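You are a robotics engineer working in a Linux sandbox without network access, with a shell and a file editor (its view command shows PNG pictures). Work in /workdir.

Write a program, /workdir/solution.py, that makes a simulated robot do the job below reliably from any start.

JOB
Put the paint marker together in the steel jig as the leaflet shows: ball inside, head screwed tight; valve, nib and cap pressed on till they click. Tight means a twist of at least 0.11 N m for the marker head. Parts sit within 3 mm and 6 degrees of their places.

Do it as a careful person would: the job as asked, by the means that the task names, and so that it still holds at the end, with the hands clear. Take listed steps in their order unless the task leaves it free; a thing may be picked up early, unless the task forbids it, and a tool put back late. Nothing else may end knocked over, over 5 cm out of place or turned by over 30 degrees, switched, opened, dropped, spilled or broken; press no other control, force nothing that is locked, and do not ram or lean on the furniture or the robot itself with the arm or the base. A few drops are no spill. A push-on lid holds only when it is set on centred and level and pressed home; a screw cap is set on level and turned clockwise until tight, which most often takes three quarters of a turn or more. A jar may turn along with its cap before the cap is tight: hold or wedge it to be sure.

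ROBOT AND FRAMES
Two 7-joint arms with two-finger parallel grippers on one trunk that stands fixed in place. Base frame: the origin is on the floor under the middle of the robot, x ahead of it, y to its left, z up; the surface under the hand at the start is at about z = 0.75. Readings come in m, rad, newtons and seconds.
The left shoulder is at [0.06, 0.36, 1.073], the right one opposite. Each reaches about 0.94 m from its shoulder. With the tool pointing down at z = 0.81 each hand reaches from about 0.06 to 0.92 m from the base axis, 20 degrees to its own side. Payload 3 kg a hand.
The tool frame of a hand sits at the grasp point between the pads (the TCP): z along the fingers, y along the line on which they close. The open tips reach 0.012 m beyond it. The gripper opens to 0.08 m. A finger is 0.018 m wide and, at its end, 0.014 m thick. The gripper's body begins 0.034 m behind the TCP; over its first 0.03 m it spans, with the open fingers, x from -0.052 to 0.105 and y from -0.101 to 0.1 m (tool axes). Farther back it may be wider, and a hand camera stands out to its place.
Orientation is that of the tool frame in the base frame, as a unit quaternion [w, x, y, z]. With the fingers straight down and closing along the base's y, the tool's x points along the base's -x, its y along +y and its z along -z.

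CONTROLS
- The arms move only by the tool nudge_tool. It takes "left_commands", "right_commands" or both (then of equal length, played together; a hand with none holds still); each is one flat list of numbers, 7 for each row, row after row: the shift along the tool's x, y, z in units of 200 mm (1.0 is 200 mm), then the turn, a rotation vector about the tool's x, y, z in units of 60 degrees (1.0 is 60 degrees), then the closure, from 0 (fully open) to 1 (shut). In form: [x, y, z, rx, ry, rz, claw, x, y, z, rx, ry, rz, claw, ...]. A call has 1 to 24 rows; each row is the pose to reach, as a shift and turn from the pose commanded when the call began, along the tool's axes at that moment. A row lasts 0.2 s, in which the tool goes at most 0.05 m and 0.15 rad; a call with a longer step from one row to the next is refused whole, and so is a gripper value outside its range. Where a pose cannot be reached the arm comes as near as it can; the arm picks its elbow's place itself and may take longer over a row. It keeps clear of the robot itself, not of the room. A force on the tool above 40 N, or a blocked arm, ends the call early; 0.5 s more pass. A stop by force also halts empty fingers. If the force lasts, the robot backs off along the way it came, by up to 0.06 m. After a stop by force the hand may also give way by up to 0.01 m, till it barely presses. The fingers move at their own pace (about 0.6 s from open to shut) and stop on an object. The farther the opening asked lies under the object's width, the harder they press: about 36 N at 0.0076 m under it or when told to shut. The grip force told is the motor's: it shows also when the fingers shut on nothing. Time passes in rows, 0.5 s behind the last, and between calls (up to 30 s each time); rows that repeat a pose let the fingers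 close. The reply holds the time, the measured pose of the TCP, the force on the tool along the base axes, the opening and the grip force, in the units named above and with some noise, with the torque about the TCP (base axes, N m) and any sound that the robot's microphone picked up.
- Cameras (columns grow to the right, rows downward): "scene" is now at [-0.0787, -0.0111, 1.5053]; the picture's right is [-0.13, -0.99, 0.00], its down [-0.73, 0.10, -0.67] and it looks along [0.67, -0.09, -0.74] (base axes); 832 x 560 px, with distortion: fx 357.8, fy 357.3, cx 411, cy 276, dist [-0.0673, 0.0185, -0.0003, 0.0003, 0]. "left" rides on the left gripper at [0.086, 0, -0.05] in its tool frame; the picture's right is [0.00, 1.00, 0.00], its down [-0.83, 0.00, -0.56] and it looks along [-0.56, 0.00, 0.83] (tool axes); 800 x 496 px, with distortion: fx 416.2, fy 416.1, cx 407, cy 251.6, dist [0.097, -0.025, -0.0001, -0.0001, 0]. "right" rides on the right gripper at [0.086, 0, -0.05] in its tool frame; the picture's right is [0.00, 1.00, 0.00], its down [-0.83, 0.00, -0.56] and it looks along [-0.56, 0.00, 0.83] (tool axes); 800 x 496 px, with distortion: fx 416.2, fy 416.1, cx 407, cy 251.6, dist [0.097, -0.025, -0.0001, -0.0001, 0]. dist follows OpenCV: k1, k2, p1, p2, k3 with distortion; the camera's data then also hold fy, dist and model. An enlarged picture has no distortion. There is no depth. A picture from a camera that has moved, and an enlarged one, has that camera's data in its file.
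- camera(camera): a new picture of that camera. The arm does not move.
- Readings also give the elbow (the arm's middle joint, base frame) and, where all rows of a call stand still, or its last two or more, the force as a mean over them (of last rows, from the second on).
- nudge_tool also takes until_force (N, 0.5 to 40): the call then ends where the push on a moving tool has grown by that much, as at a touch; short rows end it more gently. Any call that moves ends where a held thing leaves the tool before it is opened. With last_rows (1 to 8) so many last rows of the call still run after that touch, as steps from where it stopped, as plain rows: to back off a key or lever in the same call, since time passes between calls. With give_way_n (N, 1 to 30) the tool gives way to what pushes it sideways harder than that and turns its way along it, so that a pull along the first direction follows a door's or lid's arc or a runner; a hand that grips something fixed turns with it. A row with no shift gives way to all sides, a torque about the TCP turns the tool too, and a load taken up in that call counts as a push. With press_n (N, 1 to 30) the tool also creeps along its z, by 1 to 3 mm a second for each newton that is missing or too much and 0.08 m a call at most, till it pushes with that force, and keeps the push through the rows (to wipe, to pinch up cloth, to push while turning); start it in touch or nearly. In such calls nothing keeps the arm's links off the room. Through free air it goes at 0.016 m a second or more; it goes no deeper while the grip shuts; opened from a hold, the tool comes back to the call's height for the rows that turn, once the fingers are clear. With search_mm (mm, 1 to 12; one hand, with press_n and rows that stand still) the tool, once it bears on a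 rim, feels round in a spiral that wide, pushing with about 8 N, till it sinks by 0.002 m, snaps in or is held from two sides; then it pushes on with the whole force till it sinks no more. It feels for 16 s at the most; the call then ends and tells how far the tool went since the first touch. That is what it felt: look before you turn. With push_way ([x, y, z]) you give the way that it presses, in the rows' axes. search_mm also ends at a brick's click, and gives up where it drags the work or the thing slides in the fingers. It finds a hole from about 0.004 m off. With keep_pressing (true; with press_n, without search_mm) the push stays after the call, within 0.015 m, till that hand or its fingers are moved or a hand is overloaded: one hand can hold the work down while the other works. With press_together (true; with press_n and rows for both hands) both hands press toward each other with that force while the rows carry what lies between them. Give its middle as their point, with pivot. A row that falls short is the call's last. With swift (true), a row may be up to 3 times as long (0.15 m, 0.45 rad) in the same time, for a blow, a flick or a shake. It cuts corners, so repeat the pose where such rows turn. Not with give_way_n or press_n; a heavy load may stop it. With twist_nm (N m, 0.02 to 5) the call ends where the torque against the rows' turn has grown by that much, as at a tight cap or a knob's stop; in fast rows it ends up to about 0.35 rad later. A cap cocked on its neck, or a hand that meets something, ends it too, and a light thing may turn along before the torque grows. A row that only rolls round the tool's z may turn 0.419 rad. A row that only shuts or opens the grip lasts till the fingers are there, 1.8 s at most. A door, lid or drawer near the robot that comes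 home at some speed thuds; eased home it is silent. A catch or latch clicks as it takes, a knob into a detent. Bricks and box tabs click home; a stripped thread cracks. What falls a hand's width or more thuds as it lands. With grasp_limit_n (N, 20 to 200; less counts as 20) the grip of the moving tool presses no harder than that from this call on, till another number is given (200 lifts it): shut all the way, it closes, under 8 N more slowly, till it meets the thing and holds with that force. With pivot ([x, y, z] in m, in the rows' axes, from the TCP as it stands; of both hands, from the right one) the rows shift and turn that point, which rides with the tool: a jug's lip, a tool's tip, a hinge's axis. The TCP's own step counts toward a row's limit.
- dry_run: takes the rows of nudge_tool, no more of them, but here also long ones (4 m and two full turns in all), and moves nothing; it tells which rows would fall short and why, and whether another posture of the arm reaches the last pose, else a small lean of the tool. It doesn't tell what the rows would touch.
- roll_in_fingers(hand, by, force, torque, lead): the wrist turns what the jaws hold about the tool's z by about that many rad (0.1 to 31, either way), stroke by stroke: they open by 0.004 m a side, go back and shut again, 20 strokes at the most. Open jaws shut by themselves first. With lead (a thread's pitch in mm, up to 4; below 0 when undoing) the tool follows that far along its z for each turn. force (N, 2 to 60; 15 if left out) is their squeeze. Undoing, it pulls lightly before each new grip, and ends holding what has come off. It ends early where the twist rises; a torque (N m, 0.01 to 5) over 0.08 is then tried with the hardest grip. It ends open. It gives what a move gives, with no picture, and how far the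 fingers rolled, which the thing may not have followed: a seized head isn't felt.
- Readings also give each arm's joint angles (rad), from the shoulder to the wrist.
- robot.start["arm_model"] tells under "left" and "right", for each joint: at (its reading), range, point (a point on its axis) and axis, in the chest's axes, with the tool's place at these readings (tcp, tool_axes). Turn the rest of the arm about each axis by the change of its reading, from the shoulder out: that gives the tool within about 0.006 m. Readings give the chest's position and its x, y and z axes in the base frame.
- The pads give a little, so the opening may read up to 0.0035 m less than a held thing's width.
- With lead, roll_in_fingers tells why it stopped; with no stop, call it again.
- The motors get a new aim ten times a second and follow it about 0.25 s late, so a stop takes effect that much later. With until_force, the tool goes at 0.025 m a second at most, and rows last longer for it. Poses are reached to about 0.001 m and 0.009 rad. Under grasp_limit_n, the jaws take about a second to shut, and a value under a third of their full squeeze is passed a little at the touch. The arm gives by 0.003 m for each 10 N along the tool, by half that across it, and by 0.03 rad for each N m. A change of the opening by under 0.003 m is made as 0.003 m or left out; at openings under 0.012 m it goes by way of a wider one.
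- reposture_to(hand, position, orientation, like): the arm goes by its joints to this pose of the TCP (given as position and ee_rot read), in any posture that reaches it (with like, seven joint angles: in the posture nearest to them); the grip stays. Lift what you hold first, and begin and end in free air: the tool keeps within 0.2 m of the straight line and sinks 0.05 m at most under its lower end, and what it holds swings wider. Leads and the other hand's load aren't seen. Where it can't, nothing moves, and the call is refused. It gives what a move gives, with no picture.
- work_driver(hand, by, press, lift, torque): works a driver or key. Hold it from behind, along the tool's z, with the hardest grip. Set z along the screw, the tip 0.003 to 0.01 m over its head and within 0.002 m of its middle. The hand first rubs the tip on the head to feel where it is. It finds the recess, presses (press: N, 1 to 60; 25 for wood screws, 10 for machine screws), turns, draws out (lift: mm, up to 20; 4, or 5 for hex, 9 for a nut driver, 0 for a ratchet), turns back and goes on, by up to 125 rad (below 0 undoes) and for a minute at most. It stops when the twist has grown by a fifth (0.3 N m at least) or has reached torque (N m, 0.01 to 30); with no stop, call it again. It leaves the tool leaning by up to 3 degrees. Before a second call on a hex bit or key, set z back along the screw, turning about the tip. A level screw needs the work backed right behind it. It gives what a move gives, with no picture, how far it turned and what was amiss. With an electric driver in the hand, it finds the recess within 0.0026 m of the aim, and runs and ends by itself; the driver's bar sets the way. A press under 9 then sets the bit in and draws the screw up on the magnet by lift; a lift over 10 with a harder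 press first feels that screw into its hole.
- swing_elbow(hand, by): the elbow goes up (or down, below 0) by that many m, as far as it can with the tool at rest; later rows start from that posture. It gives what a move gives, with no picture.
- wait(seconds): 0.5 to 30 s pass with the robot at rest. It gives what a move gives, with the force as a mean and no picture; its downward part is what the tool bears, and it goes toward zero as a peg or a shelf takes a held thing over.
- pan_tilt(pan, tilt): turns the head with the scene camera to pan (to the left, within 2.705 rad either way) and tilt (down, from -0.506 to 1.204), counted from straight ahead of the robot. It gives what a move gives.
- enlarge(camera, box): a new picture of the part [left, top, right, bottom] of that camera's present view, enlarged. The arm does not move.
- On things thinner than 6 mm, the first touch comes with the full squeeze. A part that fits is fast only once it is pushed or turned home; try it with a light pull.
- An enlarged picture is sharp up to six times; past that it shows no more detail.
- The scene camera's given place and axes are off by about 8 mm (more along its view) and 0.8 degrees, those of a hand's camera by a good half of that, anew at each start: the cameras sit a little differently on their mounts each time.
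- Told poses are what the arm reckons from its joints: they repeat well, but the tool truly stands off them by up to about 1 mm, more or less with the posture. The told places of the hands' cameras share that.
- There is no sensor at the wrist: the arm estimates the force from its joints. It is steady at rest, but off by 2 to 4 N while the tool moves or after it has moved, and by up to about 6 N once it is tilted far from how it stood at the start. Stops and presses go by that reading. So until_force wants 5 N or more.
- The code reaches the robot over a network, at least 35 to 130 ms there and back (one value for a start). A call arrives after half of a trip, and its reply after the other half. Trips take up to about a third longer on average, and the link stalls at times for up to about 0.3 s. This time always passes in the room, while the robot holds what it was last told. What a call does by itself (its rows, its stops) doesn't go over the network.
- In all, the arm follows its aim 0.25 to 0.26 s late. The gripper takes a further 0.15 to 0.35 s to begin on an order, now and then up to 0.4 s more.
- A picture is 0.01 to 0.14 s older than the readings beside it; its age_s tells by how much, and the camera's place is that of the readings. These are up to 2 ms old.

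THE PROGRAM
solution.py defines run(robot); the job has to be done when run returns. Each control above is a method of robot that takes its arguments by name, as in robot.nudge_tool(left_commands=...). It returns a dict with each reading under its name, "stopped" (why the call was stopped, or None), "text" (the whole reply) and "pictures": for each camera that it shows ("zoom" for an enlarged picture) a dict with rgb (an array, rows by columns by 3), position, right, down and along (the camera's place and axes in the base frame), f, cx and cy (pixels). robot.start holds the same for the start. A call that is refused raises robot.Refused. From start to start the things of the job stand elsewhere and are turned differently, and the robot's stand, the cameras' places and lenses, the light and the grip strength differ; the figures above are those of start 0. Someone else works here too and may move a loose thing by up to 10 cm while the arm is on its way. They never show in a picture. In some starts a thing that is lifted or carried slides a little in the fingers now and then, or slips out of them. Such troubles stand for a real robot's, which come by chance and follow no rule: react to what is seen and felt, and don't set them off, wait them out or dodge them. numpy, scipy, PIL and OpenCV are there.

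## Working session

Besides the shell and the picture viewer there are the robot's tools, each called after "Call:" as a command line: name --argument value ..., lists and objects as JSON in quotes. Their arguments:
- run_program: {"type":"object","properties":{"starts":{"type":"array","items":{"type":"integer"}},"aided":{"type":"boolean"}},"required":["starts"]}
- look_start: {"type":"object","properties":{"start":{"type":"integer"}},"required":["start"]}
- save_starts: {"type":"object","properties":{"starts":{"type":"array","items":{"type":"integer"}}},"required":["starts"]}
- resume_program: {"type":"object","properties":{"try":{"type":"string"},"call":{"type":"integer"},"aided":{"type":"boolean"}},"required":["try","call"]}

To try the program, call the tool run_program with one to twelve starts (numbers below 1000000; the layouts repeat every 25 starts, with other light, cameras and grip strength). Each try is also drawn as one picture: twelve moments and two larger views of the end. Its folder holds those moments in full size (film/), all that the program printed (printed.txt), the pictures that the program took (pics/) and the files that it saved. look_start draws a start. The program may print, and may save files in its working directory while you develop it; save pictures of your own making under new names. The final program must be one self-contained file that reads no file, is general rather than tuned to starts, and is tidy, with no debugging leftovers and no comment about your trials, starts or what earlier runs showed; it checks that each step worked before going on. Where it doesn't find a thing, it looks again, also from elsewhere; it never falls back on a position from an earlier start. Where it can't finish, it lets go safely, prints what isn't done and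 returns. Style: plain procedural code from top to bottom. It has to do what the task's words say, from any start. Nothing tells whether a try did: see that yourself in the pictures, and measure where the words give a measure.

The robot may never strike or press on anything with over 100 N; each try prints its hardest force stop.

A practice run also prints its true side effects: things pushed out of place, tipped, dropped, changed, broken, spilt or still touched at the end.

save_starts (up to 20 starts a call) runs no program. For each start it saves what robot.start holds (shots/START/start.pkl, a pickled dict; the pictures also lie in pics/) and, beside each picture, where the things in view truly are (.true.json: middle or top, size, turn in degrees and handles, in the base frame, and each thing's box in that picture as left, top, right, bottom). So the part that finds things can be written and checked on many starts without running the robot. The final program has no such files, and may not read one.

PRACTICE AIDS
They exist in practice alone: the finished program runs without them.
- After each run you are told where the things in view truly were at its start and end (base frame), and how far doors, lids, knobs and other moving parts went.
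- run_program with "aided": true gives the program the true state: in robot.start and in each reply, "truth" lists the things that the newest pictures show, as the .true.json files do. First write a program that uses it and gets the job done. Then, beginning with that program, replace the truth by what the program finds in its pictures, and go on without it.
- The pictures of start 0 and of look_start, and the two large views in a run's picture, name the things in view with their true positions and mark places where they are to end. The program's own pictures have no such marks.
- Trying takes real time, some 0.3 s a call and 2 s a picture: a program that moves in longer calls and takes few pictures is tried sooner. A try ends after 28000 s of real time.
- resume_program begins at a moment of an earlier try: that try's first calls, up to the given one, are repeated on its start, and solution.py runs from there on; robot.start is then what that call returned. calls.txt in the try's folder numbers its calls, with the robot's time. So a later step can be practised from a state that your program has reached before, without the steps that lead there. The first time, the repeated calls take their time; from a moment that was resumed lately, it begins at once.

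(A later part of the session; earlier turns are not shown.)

Call:
run_program --starts '[1000,1001,1002,1003,1004,1005,1006,1007,1008,1009,1010,1011]'

```text
start 1000: the program ran to its end; ended at 1402 s after 818 calls; force stops 0; side effects: none; picture: runs/033_start1000/film.png
truly, at the start (base frame, m): steel jig middle [0.609, -0.124, 0.776], turned 23.0 degrees; marker barrel middle [0.763, -0.196, 0.773], turned -99.0 degrees; mixing ball middle [0.513, -0.003, 0.764], turned 151.0 degrees; yellow flow ring middle [0.699, -0.016, 0.762], turned 145.0 degrees; marker valve middle [0.814, -0.015, 0.761], turned -84.0 degrees; marker head middle [0.635, 0.029, 0.774], turned 139.0 degrees; marker nib middle [0.444, 0.039, 0.758], turned 5.0 degrees; marker cap middle [0.766, -0.058, 0.772], turned 84.0 degrees; paint marker leaflet middle [0.65, -0.448, 0.883], turned -180.0 degrees; purple tape roll middle [0.468, -0.311, 0.772], turned 0.0 degrees; paint marker board middle [0.63, -0.05, 0.761], turned -180.0 degrees
truly, at the end (base frame, m): steel jig middle [0.609, -0.123, 0.776], turned 22.0 degrees; marker barrel middle [0.609, -0.123, 0.819], turned -158.0 degrees; mixing ball middle [0.612, -0.123, 0.78], turned -65.0 degrees; yellow flow ring middle [0.609, -0.122, 0.876], turned -11.0 degrees; marker valve middle [0.609, -0.123, 0.87], turned 154.0 degrees; marker head middle [0.609, -0.123, 0.879], turned 66.0 degrees; marker cap middle [0.609, -0.123, 0.909], turned -162.0 degrees
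The cap slipped out of the fingers.
The marker is put together.

start 1001: the program ran to its end; ended at 1136 s after 692 calls; force stops 0; side effects: none; picture: runs/033_start1001/film.png
truly, at the start (base frame, m): steel jig middle [0.612, -0.009, 0.776], turned 175.0 degrees; marker barrel middle [0.78, -0.032, 0.807], turned 54.0 degrees; yellow flow ring middle [0.679, 0.114, 0.762], turned 29.0 degrees; marker valve middle [0.782, 0.062, 0.773], turned -174.0 degrees; marker head middle [0.507, 0.128, 0.774], turned -66.0 degrees; marker nib middle [0.745, 0.135, 0.765], turned 102.0 degrees; marker cap middle [0.505, -0.021, 0.772], turned -5.0 degrees; paint marker leaflet middle [0.65, -0.348, 0.883], turned -180.0 degrees; purple tape roll middle [0.468, -0.211, 0.772], turned 0.0 degrees; paint marker board middle [0.63, 0.05, 0.761], turned -180.0 degrees
truly, at the end (base frame, m): steel jig middle [0.612, -0.009, 0.776], turned 175.0 degrees; marker barrel middle [0.612, -0.009, 0.819], turned 176.0 degrees; yellow flow ring middle [0.612, -0.009, 0.876], turned -123.0 degrees; marker valve middle [0.612, -0.009, 0.87], turned 172.0 degrees; marker head middle [0.612, -0.009, 0.879], turned -18.0 degrees; marker nib middle [0.612, -0.009, 0.905], turned 13.0 degrees; marker cap middle [0.612, -0.009, 0.909], turned -48.0 degrees
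The barrel slipped out of the fingers.
The marker is put together.

start 1002: the program ran to its end; ended at 965 s after 579 calls; force stops 0; side effects: none; picture: runs/033_start1002/film.png
truly, at the start (base frame, m): steel jig middle [0.649, 0.108, 0.776], turned -80.0 degrees; marker barrel middle [0.77, 0.065, 0.807], turned -1.0 degrees; mixing ball middle [0.715, 0.0, 0.756], turned 96.0 degrees; yellow flow ring middle [0.539, 0.107, 0.762], turned 174.0 degrees; marker valve middle [0.777, -0.013, 0.761], turned 172.0 degrees; marker head middle [0.488, -0.01, 0.768], turned -52.0 degrees; marker nib middle [0.453, 0.145, 0.757], turned 165.0 degrees; marker cap middle [0.495, 0.191, 0.772], turned -171.0 degrees; paint marker leaflet middle [0.65, -0.298, 0.883], turned -180.0 degrees; purple tape roll middle [0.468, -0.161, 0.772], turned 0.0 degrees; paint marker board middle [0.63, 0.1, 0.761], turned 180.0 degrees; desk calendar middle [0.995, -0.215, 0.814], turned 4.0 degrees
truly, at the end (base frame, m): steel jig middle [0.649, 0.108, 0.776], turned -80.0 degrees; marker barrel middle [0.649, 0.108, 0.819], turned -80.0 degrees; mixing ball middle [0.648, 0.106, 0.78], turned -166.0 degrees; yellow flow ring middle [0.649, 0.109, 0.876], turned 30.0 degrees; marker valve middle [0.649, 0.108, 0.87], turned -9.0 degrees; marker head middle [0.649, 0.108, 0.879], turned 39.0 degrees; marker cap middle [0.649, 0.108, 0.909], turned -132.0 degrees
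The marker is put together.

start 1003: the program ran to its end; ended at 1138 s after 660 calls; force stops 0; side effects: none; picture: runs/033_start1003/film.png
truly, at the start (base frame, m): steel jig middle [0.693, 0.03, 0.776], turned 10.0 degrees; marker barrel middle [0.773, -0.055, 0.764], turned -9.0 degrees; mixing ball middle [0.727, 0.1, 0.764], turned 95.0 degrees; yellow flow ring middle [0.683, 0.104, 0.762], turned 155.0 degrees; marker valve middle [0.763, 0.172, 0.771], turned -8.0 degrees; marker head middle [0.588, 0.058, 0.774], turned 61.0 degrees; marker nib middle [0.628, 0.186, 0.765], turned 58.0 degrees; marker cap middle [0.807, 0.091, 0.772], turned 95.0 degrees; purple tape roll middle [0.518, -0.161, 0.772], turned 0.0 degrees; paint marker leaflet middle [0.7, -0.298, 0.883], turned -180.0 degrees; paint marker board middle [0.68, 0.1, 0.761], turned -180.0 degrees
truly, at the end (base frame, m): steel jig middle [0.693, 0.03, 0.776], turned 10.0 degrees; marker barrel middle [0.693, 0.03, 0.819], turned -171.0 degrees; mixing ball middle [0.691, 0.029, 0.78], turned 165.0 degrees; yellow flow ring middle [0.694, 0.029, 0.876], turned 64.0 degrees; marker valve middle [0.693, 0.03, 0.87], turned -60.0 degrees; marker head middle [0.693, 0.03, 0.879], turned -156.0 degrees; marker nib middle [0.693, 0.03, 0.905], turned -142.0 degrees; marker cap middle [0.693, 0.03, 0.909], turned 78.0 degrees
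The marker is put together.

start 1004: the program ran to its end; ended at 505 s after 336 calls; force stops 0; side effects: none; picture: runs/033_start1004/film.png
truly, at the start (base frame, m): steel jig middle [0.666, -0.176, 0.776], turned -13.0 degrees; marker barrel middle [0.849, -0.176, 0.764], turned 92.0 degrees; mixing ball middle [0.572, -0.187, 0.764], turned 54.0 degrees; yellow flow ring middle [0.784, -0.032, 0.762], turned -36.0 degrees; marker valve middle [0.726, -0.093, 0.771], turned 157.0 degrees; marker head middle [0.536, -0.022, 0.774], turned 75.0 degrees; marker nib middle [0.598, -0.089, 0.765], turned 116.0 degrees; marker cap middle [0.591, -0.012, 0.772], turned 176.0 degrees; paint marker leaflet middle [0.65, -0.498, 0.883], turned -180.0 degrees; purple tape roll middle [0.468, -0.361, 0.772], turned 0.0 degrees; paint marker board middle [0.63, -0.1, 0.761], turned 180.0 degrees
truly, at the end (base frame, m): steel jig middle [0.666, -0.176, 0.776], turned -13.0 degrees; marker barrel middle [0.387, -0.139, 0.764], turned -60.0 degrees; mixing ball middle [0.572, -0.187, 0.764], turned 54.0 degrees; yellow flow ring middle [0.784, -0.032, 0.762], turned -36.0 degrees; marker valve middle [0.726, -0.093, 0.771], turned 157.0 degrees; marker head middle [0.466, 0.098, 0.772], turned -86.0 degrees; marker nib middle [0.598, -0.089, 0.765], turned 116.0 degrees; marker cap middle [0.591, -0.012, 0.772], turned 176.0 degrees
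truly, parts that move: computer monitor power button slides from 0 (shut) to 4 (open) mm: -0 at the start, -0 to -0 on the way, -0 at the end
The barrel slipped out of the fingers.
Not done: barrel set in the jig, ball put in the barrel, valve pressed on, ring put on the valve, head screwed tight, nib pressed in, cap pressed on.

start 1005: the program ran to its end; ended at 848 s after 531 calls; force stops 0; side effects: none; picture: runs/033_start1005/film.png
truly, at the start (base frame, m): steel jig middle [0.486, 0.033, 0.776], turned 153.0 degrees; marker barrel middle [0.783, -0.073, 0.807], turned -113.0 degrees; mixing ball middle [0.661, -0.013, 0.764], turned -167.0 degrees; yellow flow ring middle [0.654, -0.048, 0.762], turned 62.0 degrees; marker valve middle [0.719, 0.008, 0.771], turned -24.0 degrees; marker head middle [0.605, -0.051, 0.774], turned -164.0 degrees; marker nib middle [0.729, -0.104, 0.762], turned -142.0 degrees; marker cap middle [0.644, 0.102, 0.769], turned 130.0 degrees; paint marker leaflet middle [0.65, -0.398, 0.883], turned -180.0 degrees; purple tape roll middle [0.468, -0.261, 0.772], turned 0.0 degrees; paint marker board middle [0.63, 0.0, 0.761], turned 180.0 degrees
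truly, at the end (base frame, m): steel jig middle [0.486, 0.033, 0.776], turned 153.0 degrees; marker barrel middle [0.486, 0.033, 0.819], turned 152.0 degrees; mixing ball middle [0.487, 0.032, 0.78], turned -151.0 degrees; yellow flow ring middle [0.486, 0.033, 0.876], turned -8.0 degrees; marker valve middle [0.486, 0.033, 0.87], turned 172.0 degrees; marker head middle [0.486, 0.033, 0.879], turned -10.0 degrees; marker nib middle [0.486, 0.033, 0.905], turned -44.0 degrees; marker cap middle [0.486, 0.033, 0.909], turned -16.0 degrees
The marker is put together.

start 1006: the program ran to its end; ended at 1019 s after 653 calls; force stops 0; side effects: none; picture: runs/033_start1006/film.png
truly, at the start (base frame, m): steel jig middle [0.751, -0.128, 0.776], turned 162.0 degrees; marker barrel middle [0.848, -0.11, 0.807], turned -180.0 degrees; mixing ball middle [0.667, -0.034, 0.764], turned -35.0 degrees; yellow flow ring middle [0.849, 0.008, 0.762], turned 72.0 degrees; marker valve middle [0.77, -0.049, 0.771], turned -78.0 degrees; marker head middle [0.649, -0.099, 0.774], turned -147.0 degrees; marker nib middle [0.582, -0.043, 0.765], turned 148.0 degrees; marker cap middle [0.725, 0.006, 0.772], turned 169.0 degrees; purple tape roll middle [0.568, -0.311, 0.772], turned 0.0 degrees; paint marker board middle [0.73, -0.05, 0.761], turned -180.0 degrees; paint marker leaflet middle [0.75, -0.448, 0.883], turned -180.0 degrees
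truly, at the end (base frame, m): steel jig middle [0.751, -0.128, 0.776], turned 162.0 degrees; marker barrel middle [0.752, -0.128, 0.819], turned -17.0 degrees; mixing ball middle [0.749, -0.13, 0.78], turned 50.0 degrees; yellow flow ring middle [0.752, -0.128, 0.876], turned 86.0 degrees; marker valve middle [0.752, -0.128, 0.87], turned -16.0 degrees; marker head middle [0.752, -0.128, 0.879], turned -73.0 degrees; marker nib middle [0.752, -0.128, 0.905], turned 121.0 degrees; marker cap middle [0.752, -0.128, 0.909], turned 81.0 degrees
The valve slipped out of the fingers.
The ring slipped out of the fingers.
The marker is put together.

start 1007: the program ran to its end; ended at 1227 s after 734 calls; force stops 0; side effects: none; picture: runs/033_start1007/film.png
truly, at the start (base frame, m): steel jig middle [0.616, 0.005, 0.775], turned -177.0 degrees; marker barrel middle [0.751, -0.054, 0.764], turned -28.0 degrees; mixing ball middle [0.759, 0.189, 0.764], turned 157.0 degrees; yellow flow ring middle [0.596, 0.091, 0.762], turned 25.0 degrees; marker valve middle [0.858, 0.163, 0.761], turned 89.0 degrees; marker head middle [0.428, 0.045, 0.766], turned -2.0 degrees; marker nib middle [0.659, 0.203, 0.757], turned 101.0 degrees; marker cap middle [0.711, 0.143, 0.773], turned 77.0 degrees; paint marker leaflet middle [0.7, -0.298, 0.883], turned -180.0 degrees; purple tape roll middle [0.518, -0.161, 0.772], turned 0.0 degrees; paint marker board middle [0.68, 0.1, 0.761], turned 180.0 degrees
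truly, at the end (base frame, m): steel jig middle [0.618, 0.002, 0.774], turned 180.0 degrees; marker barrel middle [0.617, -0.005, 0.817], turned 0.0 degrees; mixing ball middle [0.616, -0.002, 0.778], turned -93.0 degrees; yellow flow ring middle [0.617, -0.015, 0.872], turned 77.0 degrees; marker valve middle [0.617, -0.014, 0.867], turned 20.0 degrees; marker head middle [0.617, -0.015, 0.876], turned 9.0 degrees; marker nib middle [0.617, -0.019, 0.901], turned 59.0 degrees; marker cap middle [0.617, -0.02, 0.905], turned 34.0 degrees
The cap slipped out of the fingers.
The marker is put together.

start 1008: the program ran to its end; ended at 1063 s after 607 calls; force stops 0; side effects: none; picture: runs/033_start1008/film.png
truly, at the start (base frame, m): steel jig middle [0.541, -0.075, 0.776], turned 144.0 degrees; marker barrel middle [0.745, 0.151, 0.764], turned -171.0 degrees; mixing ball middle [0.59, 0.07, 0.764], turned 55.0 degrees; yellow flow ring middle [0.675, 0.088, 0.763], turned 92.0 degrees; marker valve middle [0.718, -0.012, 0.771], turned -155.0 degrees; marker head middle [0.52, 0.043, 0.774], turned -166.0 degrees; marker nib middle [0.814, -0.091, 0.758], turned -11.0 degrees; marker cap middle [0.355, 0.039, 0.765], turned -178.0 degrees; paint marker leaflet middle [0.65, -0.398, 0.883], turned -180.0 degrees; purple tape roll middle [0.468, -0.261, 0.772], turned 0.0 degrees; paint marker board middle [0.63, 0.0, 0.761], turned 180.0 degrees
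truly, at the end (base frame, m): steel jig middle [0.541, -0.075, 0.776], turned 143.0 degrees; marker barrel middle [0.541, -0.075, 0.819], turned -36.0 degrees; mixing ball middle [0.539, -0.076, 0.78], turned 14.0 degrees; yellow flow ring middle [0.54, -0.075, 0.876], turned -136.0 degrees; marker valve middle [0.541, -0.075, 0.87], turned 77.0 degrees; marker head middle [0.541, -0.075, 0.879], turned 71.0 degrees; marker nib middle [0.541, -0.075, 0.905], turned -166.0 degrees; marker cap middle [0.541, -0.075, 0.909], turned 112.0 degrees
The marker is put together.

start 1009: the program ran to its end; ended at 1037 s after 624 calls; force stops 0; side effects: none; picture: runs/033_start1009/film.png
truly, at the start (base frame, m): steel jig middle [0.658, -0.082, 0.776], turned -65.0 degrees; marker barrel middle [0.829, -0.075, 0.807], turned 166.0 degrees; mixing ball middle [0.61, 0.098, 0.756], turned 100.0 degrees; yellow flow ring middle [0.541, 0.049, 0.762], turned -173.0 degrees; marker valve middle [0.775, 0.015, 0.771], turned 46.0 degrees; marker head middle [0.546, -0.077, 0.774], turned 138.0 degrees; marker nib middle [0.729, 0.044, 0.765], turned 99.0 degrees; marker cap middle [0.589, 0.02, 0.772], turned 135.0 degrees; paint marker leaflet middle [0.7, -0.398, 0.883], turned -180.0 degrees; purple tape roll middle [0.518, -0.261, 0.772], turned 0.0 degrees; paint marker board middle [0.68, 0.0, 0.761], turned -180.0 degrees
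truly, at the end (base frame, m): steel jig middle [0.658, -0.082, 0.776], turned -65.0 degrees; marker barrel middle [0.658, -0.082, 0.819], turned -64.0 degrees; mixing ball middle [0.656, -0.081, 0.78], turned 159.0 degrees; yellow flow ring middle [0.658, -0.082, 0.876], turned 95.0 degrees; marker valve middle [0.658, -0.082, 0.87], turned 42.0 degrees; marker head middle [0.658, -0.082, 0.879], turned 43.0 degrees; marker nib middle [0.658, -0.082, 0.905], turned 140.0 degrees; marker cap middle [0.658, -0.082, 0.909], turned 70.0 degrees
The nib slipped out of the fingers.
The marker is put together.

start 1010: the program ran to its end; ended at 925 s after 580 calls; force stops 0; side effects: none; picture: runs/033_start1010/film.png
truly, at the start (base frame, m): steel jig middle [0.63, -0.09, 0.776], turned -180.0 degrees; marker barrel middle [0.742, -0.103, 0.807], turned 104.0 degrees; mixing ball middle [0.522, 0.005, 0.764], turned 179.0 degrees; yellow flow ring middle [0.763, 0.012, 0.762], turned -72.0 degrees; marker valve middle [0.653, -0.019, 0.771], turned -160.0 degrees; marker head middle [0.546, 0.149, 0.766], turned -83.0 degrees; marker nib middle [0.465, 0.048, 0.757], turned 128.0 degrees; marker cap middle [0.502, -0.125, 0.772], turned 31.0 degrees; purple tape roll middle [0.468, -0.311, 0.772], turned 0.0 degrees; paint marker leaflet middle [0.65, -0.448, 0.883], turned -180.0 degrees; paint marker board middle [0.63, -0.05, 0.761], turned -180.0 degrees
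truly, at the end (base frame, m): steel jig middle [0.63, -0.09, 0.776], turned 180.0 degrees; marker barrel middle [0.63, -0.09, 0.819], turned -179.0 degrees; mixing ball middle [0.631, -0.092, 0.78], turned -133.0 degrees; yellow flow ring middle [0.63, -0.089, 0.876], turned -72.0 degrees; marker valve middle [0.63, -0.09, 0.87], turned -71.0 degrees; marker head middle [0.63, -0.09, 0.879], turned -44.0 degrees; marker cap middle [0.63, -0.09, 0.909], turned -9.0 degrees
The marker is put together.

start 1011: the program ran to its end; ended at 1258 s after 746 calls; force stops 0; side effects: none; picture: runs/033_start1011/film.png
truly, at the start (base frame, m): steel jig middle [0.691, -0.149, 0.775], turned -125.0 degrees; marker barrel middle [0.805, -0.116, 0.807], turned 171.0 degrees; mixing ball middle [0.592, -0.057, 0.764], turned 157.0 degrees; yellow flow ring middle [0.776, -0.03, 0.762], turned 3.0 degrees; marker valve middle [0.871, -0.017, 0.76], turned 27.0 degrees; marker head middle [0.592, 0.027, 0.774], turned -76.0 degrees; marker nib middle [0.532, 0.02, 0.765], turned -15.0 degrees; marker cap middle [0.668, -0.01, 0.772], turned -29.0 degrees; purple tape roll middle [0.518, -0.311, 0.772], turned 0.0 degrees; paint marker leaflet middle [0.7, -0.448, 0.883], turned -180.0 degrees; paint marker board middle [0.68, -0.05, 0.761], turned 180.0 degrees
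truly, at the end (base frame, m): steel jig middle [0.69, -0.15, 0.775], turned -125.0 degrees; marker barrel middle [0.69, -0.155, 0.818], turned -125.0 degrees; mixing ball middle [0.69, -0.154, 0.779], turned 154.0 degrees; yellow flow ring middle [0.69, -0.162, 0.874], turned 17.0 degrees; marker valve middle [0.69, -0.16, 0.868], turned 118.0 degrees; marker head middle [0.69, -0.161, 0.878], turned 122.0 degrees; marker nib middle [0.69, -0.164, 0.903], turned 118.0 degrees; marker cap middle [0.69, -0.165, 0.907], turned 93.0 degrees
The marker is put together.
```

```bash
cd /workdir && ls runs | tail -20 && ls runs/033_start1004 && cat runs/033_start1004/printed.txt && ls runs/033_start1004/pics | wc -l && wc -l p*.py
```

```text
030_start243
030_start244
031_start257
031_start266
031_start272
032_start273
032_start289
032_start297
033_start1000
033_start1001
033_start1002
033_start1003
033_start1004
033_start1005
033_start1006
033_start1007
033_start1008
033_start1009
033_start1010
033_start1011
calls.txt
film
film.png
pics
printed.txt
solution.py
The barrel slipped out of the fingers.
Not done: barrel set in the jig, ball put in the barrel, valve pressed on, ring put on the valve, head screwed tight, nib pressed in, cap pressed on.
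284
  133 p1_core.py
   99 p2_edges.py
   92 p2a_shapes.py
   15 p2b_models.py
   33 p2c_tones.py
  143 p2d_find.py
  190 p3_robot.py
  419 p4_plan.py
  137 p5_fit.py
  185 p5_search.py
  509 p6_job.py
 1955 total
```

```bash
cd /workdir && cat p5_search.py
```

```text
# --------------------------------------------------------------- searching

WORK_AREA = np.array([[0.26, -0.4], [1.02, 0.44]])
SPOT_SIZE = {"jig": 28, "barrel": 16, "head": 12, "cap": 12, "valve": 7, "ring": 8, "nib": 8, "ball": 3.5}
LOOKOUTS = [("left", [0.44, 0.14, 1.31]), ("right", [0.44, -0.11, 1.31]), ("left", [0.58, 0.3, 1.24]),
            ("right", [0.56, -0.22, 1.24]), ("left", [0.36, 0.02, 1.2])]
AFAR = 0.35
TILES = [[left, top, left + 400, top + 248] for left in (50, 350) for top in (15, 215)]


def board_edges(T, view, reach):
    points, along = segments(np.array(rectangle(155, 90, 8)) * MM, 3 * MM)[:2]
    columns = [(points, along, points * (np.abs(along) < 0.5) * [1, 1, 0], np.full(len(points), "board"))]
    circle = about("z", np.arange(0, 360, 12.0))
    for place, (nest,), _ in ON_BOARD[1:]:
        radius, height = nest["profile"][2]
        columns.append((apply(place, radius * circle[:, :, 0] + height * UP), circle[:, :, 1], circle[:, :, 0],
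                        np.full(len(circle), "")))
    return [np.concatenate(column) for column in zip(*columns)]


def fit_board(T, views, stray, turning):
    return fit_edges(board_edges, T, views, np.array([5, 3, 2, 1.2]) * MM, (stray, stray, 1e-5, 1e-5, 1e-5, turning))[0]


def find_board(views):
    """The board's pose on the table, from its colour in views from above; None if it isn't there."""
    cells = np.stack(np.meshgrid(*[np.arange(low, high, 2 * MM) for low, high in WORK_AREA.T], [BOARD_Z]), -1)[:, :, 0]
    total, count = np.zeros((2,) + cells.shape[:2], np.float32)
    for view in views:
        pixels = project(view, cells)
        seen = in_sight(view, pixels)
        total += seen * (2 * sample(tone(view, "board"), pixels) - 1)
        count += seen
    offsets = np.stack(np.meshgrid(*[np.arange(-100, 101) * 2 * MM] * 2, [0]), -1)[:, :, 0]
    best = (0.0, None)
    for yaw in range(-15, 16, 3):
        outside = off_axis(WORKPLACE[0][1][0], offsets @ about("z", yaw))
        inner, outer = (outside < 0) & (outside > -0.02), (outside > 0) & (outside < 0.02)
        score = cv2.filter2D(total / np.maximum(count, 1), -1, np.float32(inner / inner.sum() - outer / outer.sum()))
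        _, peak, _, (column, row) = cv2.minMaxLoc(score)
        if peak > best[0]:
            best = (peak, pose(about("z", yaw), cells[row, column]))
    if best[0] < 0.5:
        return None
    return fit_board(shift((TABLE_Z - BOARD_Z) * UP) @ best[1], views, 10 * MM, 0.05)


def spots(name, views):
    """Resting poses at which a part's colour stands out and nothing known is in the way, best match first."""
    peaks = []
    for view in views:
        seen = tone(view, LOOKS[name][0]["tone"]) * view["free"]
        seen = cv2.resize(seen, None, fx=0.5, fy=0.5, interpolation=cv2.INTER_AREA)
        size = 0.5 * SPOT_SIZE[name] * MM * view["f"] * -view["eye"][2, 2] / (view["eye"][2, 3] - BOARD_Z)
        blob = cv2.GaussianBlur(seen, (0, 0), 0.8 * size) - cv2.GaussianBlur(seen, (0, 0), 2 * size)
        top = (blob == cv2.dilate(blob, np.ones((9, 9), np.uint8))) & (blob > 0.04)
        peaks += [(blob[row, column], view, 2.0 * np.array([column, row])) for row, column in np.argwhere(top)]
    things = [(T, shape, 0.0) for T, shape, _ in obstacles()[len(ON_BOARD):] if shape is not SHAPES[name]]
    found, places = [], []
    for _, view, pixel in sorted(peaks, key=lambda peak: -peak[0]):
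        sight = on_level(view, pixel, floor_seen(name, view, pixel) + np.arange(0.008, 0.3, 0.006))
        outside = np.any(sight[0, :2] < WORK_AREA[0]) or np.any(sight[0, :2] > WORK_AREA[1])
        if outside or sum(np.linalg.norm(place - sight[0]) < SPOT_SIZE[name] * MM for place in places) > 1:
            continue
        if len(found) < 8 and clearance(np.pad(sight, ((0, 0), (0, 1)))[None], things)[0] > 1.5 * MM:
            places.append(sight[0])
            found.append(guesses(name, view, pixel, (4 + SPOT_SIZE[name]) * MM)[0])
    return sorted(found, key=lambda spot: -spot[0])


def rested(name, T, eye):
    """The pose moved along the line of sight till the table, the board or some other thing bears the part."""
    points, way = apply(T, surface(SHAPES[name])), eye - T[:3, 3]
    on_board = off_axis(ON_BOARD[0][1][0], apply(inverse(state["board"]), points)) < -2 * MM
    gap = (points[:, 2] - np.where(on_board, BOARD_Z, TABLE_Z)).min()
    state["gap"] = gap  #DEV
    moves = np.linspace(0, min(-gap, 0.015 * np.linalg.norm(way)) * way / way[2], 12)
    props = [(U, shape) for U, shape, _ in obstacles()[1:] if shape is not SHAPES[name] and name != "jig" and gap > 0]
    for move in moves:
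        if any(distance(shape, apply(inverse(U), points + move - 2 * MM * UP)).min() < 0 for U, shape in props):
            break
    return settled(name, shift(move) @ T)


def zoom_on(hand, name, point, play):
    radius = np.linalg.norm(surface(SHAPES[name]) - HEIGHT[name] / 2 * UP, axis=1).max()
    return look_at(hand, point + radius * np.vstack([np.eye(3), -np.eye(3)]), play)


def masked(view, blocks, border):
    """The view without the outlines of these sets of points, widened by border (m)."""
    free = view["free"].copy()
    for points in blocks:
        outer = cv2.convexHull(np.round(project(view, points)).astype(np.int32))
        reach = border * view["f"] / np.linalg.norm(points.mean(0) - view["eye"][:3, 3])
        cv2.polylines(cv2.fillConvexPoly(free, outer, 0), [outer], True, 0, max(1, int(2 * reach)))
    return dict(view, free=free)


def agree(name, T, U):
    """Whether two poses of a part are the same, as far as a view from afar tells."""
    twisted = name in ("jig", "barrel") and abs(T[:3, 0] @ U[:3, 0]) < 0.995
    return np.linalg.norm(middle(name, T) - middle(name, U)) < 8 * MM and angle(T[:3, 2], U[:3, 2]) < 7 and not twisted


def best_fit(name, views, point, play):
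    """The pose near a point that suits the views best, and its support; in doubt, the part lies as noted."""
    view, noted = views[-1], [state["at"][name]] if name in state["at"] else []
    way = view["eye"][:3, 3] - point
    ranked, starts = guesses(name, view, project(view, point), play), []
    for score, T in ranked:
        if score > ranked[0][0] - 0.25 and len(starts) < 6 and all(gap_angle(T, U) > 15.5 for U in starts):
            starts.append(T)
    T, support = max((refine(name, T, [view], 4 * MM) for T in starts + noted),
                     key=lambda found: found[1] + 0.5 * likeness(name, found[0], view))
    starts = [T]
    if name in ("nib", "cap") or (name == "barrel" and abs(T[2, 2]) < 0.5):
        alongs = (0, 14) if name == "barrel" else (0,)
        starts += noted + [flipped(name, T) @ shift(along * MM * UP) for along in alongs]
    depths = np.outer((-7, 0, 7, 14) if len(views) > 1 else (0,), MM * unit(way))
    if len(starts) * len(depths) == 1:
        return T, support
    benefit = 200 if name == "barrel" and np.linalg.norm(way) < AFAR else 12
    return max((refine(name, shift(nearer) @ T, views) for T in starts for nearer in depths),
               key=lambda found: sum(evidence(name, found[0], view) for view in views)
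               + benefit * any(angle(found[0][:3, 2], U[:3, 2]) < 30 for U in noted))


def recognise(name, views, point, play):
    """Notes a part's pose if the views (of one camera) show it within play of the point; True if they do."""
    views = [view for view in views if view is not None]
    if not views:
        return False
    if name == "jig" and "marker" in state["at"]:
        upper = surface(SHAPES["marker"]).clip([-1, -1, 0.024])
        views = [masked(view, [apply(state["at"]["marker"], upper)], 2 * MM) for view in views]
    T, support = best_fit(name, views, point, play)
    colour, eye = max(likeness(name, T, view) for view in views), views[-1]["eye"][:3, 3]
    dshow(views[-1], [(T, edges_of(name))], name); print('   seen', name, len(views), 'sup %.2f col %.2f' % (support, colour), derr(name, rested(name, T, eye)), 'gap %.1f' % (state['gap'] * 1000))  #DEV
    expected = name in state["at"] and agree(name, T, state["at"][name])
    in_glare = expected and support > 0.27 and likeness(name, T, views[-1], surroundings=False) > 0.45
    if not (colour > 0.55 and support > 0.2 or in_glare):
        return False
    T = rested(name, T, eye)
    if np.linalg.norm(eye - point) < AFAR or not (name in state["at"] and agree(name, T, state["at"][name])):
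        state["at"][name] = T
    return True


def spot_check(hand, name, T):
    point = middle(name, T)
    return recognise(name, [zoom_on(hand, name, point, 12 * MM)], point, 12 * MM)


def lookout(hand, eye):
    """The tool's pose that puts the camera at eye, facing the middle of the work area."""
    camera = state["camera"][hand]["mount"]
    R = swing(DOWN @ camera[:3, 2], np.array([0.6, 0.03, TABLE_Z]) - eye) @ DOWN
    return pose(R, eye - R @ camera[:3, 3])


def survey(names):
    """Looks for these parts from above, from one side after the other; returns those it didn't find."""
    missing = [name for name in SPOT_SIZE if name in names]
    for hand, eye in LOOKOUTS:
        if not (park(other(hand)) and travel(hand, lookout(hand, eye))):
            continue
        set_fingers(hand, 0.08)
        missing = [name for name in missing if not (name in state["at"] and spot_check(hand, name, state["at"][name]))]
        if missing:
            tiles = [enlarge(hand, box) for box in TILES]
            for k, tile in enumerate(tiles): dshow(tile, [], 'tile')  #DEV
            if state["board"] is None:
                state["board"] = find_board(tiles)
            if state["board"] is not None:
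                missing = [name for name in missing
                           if not any(spot_check(hand, name, T) for score, T in spots(name, tiles)[:2] if score > 0.55)]
        if not missing:
            break
    for name in missing:
        state["at"].pop(name, None)
    return missing
```

```bash
cd /workdir && cut -c1-170 runs/033_start1004/calls.txt | head -340 | awk 'NR<=340' | cut -c1-110 | awk '{printf "%s\n", $0}' | head -150
```

```text
1 1.3 s nudge_tool
2 1.4 s enlarge
3 2.3 s nudge_tool
4 2.4 s enlarge
5 4.3 s nudge_tool
6 4.4 s enlarge
7 6.0 s nudge_tool
8 7.4 s nudge_tool
9 7.5 s enlarge
10 8.3 s nudge_tool
11 8.4 s enlarge
12 9.8 s nudge_tool
13 9.9 s enlarge
14 11.4 s nudge_tool
15 13.2 s reposture_to
16 14.7 s reposture_to
17 16.3 s reposture_to
18 17.1 s nudge_tool
19 17.3 s enlarge
20 17.4 s enlarge
21 17.5 s enlarge
22 17.6 s enlarge
23 18.9 s enlarge
24 21.2 s enlarge
25 24.3 s enlarge
26 25.5 s enlarge
27 26.6 s enlarge
28 27.2 s enlarge
29 29.4 s enlarge
30 30.2 s enlarge
31 32.0 s reposture_to
32 33.4 s reposture_to
33 34.8 s reposture_to
34 36.5 s reposture_to
35 38.9 s reposture_to
36 40.5 s reposture_to
37 41.7 s nudge_tool
38 41.8 s enlarge
39 43.8 s nudge_tool
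40 43.9 s enlarge
41 44.0 s enlarge
42 73.0 s reposture_to
43 75.3 s reposture_to
44 76.9 s reposture_to
45 77.7 s nudge_tool
46 79.4 s reposture_to
47 81.1 s reposture_to
48 82.9 s reposture_to
49 85.2 s reposture_to
50 87.2 s nudge_tool
51 87.3 s enlarge
52 88.6 s nudge_tool
53 88.7 s enlarge
54 88.8 s enlarge
55 89.9 s enlarge
56 94.5 s nudge_tool
57 95.7 s nudge_tool
58 97.1 s nudge_tool
59 101.9 s nudge_tool
60 103.1 s nudge_tool
61 104.1 s nudge_tool
62 105.1 s nudge_tool
63 106.3 s nudge_tool
64 107.2 s nudge_tool
65 108.8 s nudge_tool
66 122.3 s nudge_tool
67 127.1 s nudge_tool
68 128.9 s nudge_tool
69 130.5 s reposture_to
70 132.1 s nudge_tool
71 136.9 s nudge_tool
72 139.1 s nudge_tool
73 140.1 s nudge_tool
74 141.6 s nudge_tool
75 144.2 s nudge_tool
76 145.9 s nudge_tool
77 147.6 s nudge_tool
78 149.2 s reposture_to
79 150.6 s reposture_to
80 151.4 s nudge_tool
81 151.5 s enlarge
82 151.9 s enlarge
83 153.0 s enlarge
84 153.7 s enlarge
85 154.5 s enlarge
86 155.0 s enlarge
87 155.4 s enlarge
88 156.1 s enlarge
89 166.9 s nudge_tool
90 167.8 s nudge_tool
91 167.9 s enlarge
92 168.3 s enlarge
93 169.5 s enlarge
94 170.0 s enlarge
95 170.8 s enlarge
96 171.3 s enlarge
97 171.9 s enlarge
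98 172.8 s enlarge
99 179.7 s reposture_to
100 181.2 s reposture_to
101 182.6 s reposture_to
102 184.2 s nudge_tool
103 185.8 s reposture_to
104 187.6 s reposture_to
105 189.3 s reposture_to
106 190.9 s reposture_to
107 192.1 s nudge_tool
108 192.2 s enlarge
109 193.4 s nudge_tool
110 193.5 s enlarge
111 193.6 s enlarge
112 199.2 s nudge_tool
113 200.4 s nudge_tool
114 201.8 s nudge_tool
115 206.6 s nudge_tool
116 207.6 s nudge_tool
117 209.3 s nudge_tool
118 210.1 s nudge_tool
119 211.8 s nudge_tool
120 216.8 s nudge_tool
121 218.2 s nudge_tool
122 219.6 s nudge_tool
123 221.2 s reposture_to
124 223.0 s reposture_to
125 224.6 s reposture_to
126 226.3 s reposture_to
127 227.9 s reposture_to
128 229.4 s reposture_to
129 231.0 s reposture_to
130 231.8 s nudge_tool
131 231.9 s enlarge
132 232.2 s enlarge
133 232.9 s enlarge
134 233.8 s enlarge
135 234.3 s enlarge
136 234.8 s enlarge
137 235.7 s enlarge
138 235.9 s enlarge
139 236.0 s enlarge
140 236.1 s enlarge
141 236.2 s enlarge
142 237.9 s enlarge
143 245.6 s reposture_to
144 247.1 s reposture_to
145 248.5 s reposture_to
146 249.3 s nudge_tool
147 251.1 s reposture_to
148 253.4 s reposture_to
149 255.2 s reposture_to
150 257.6 s reposture_to
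```

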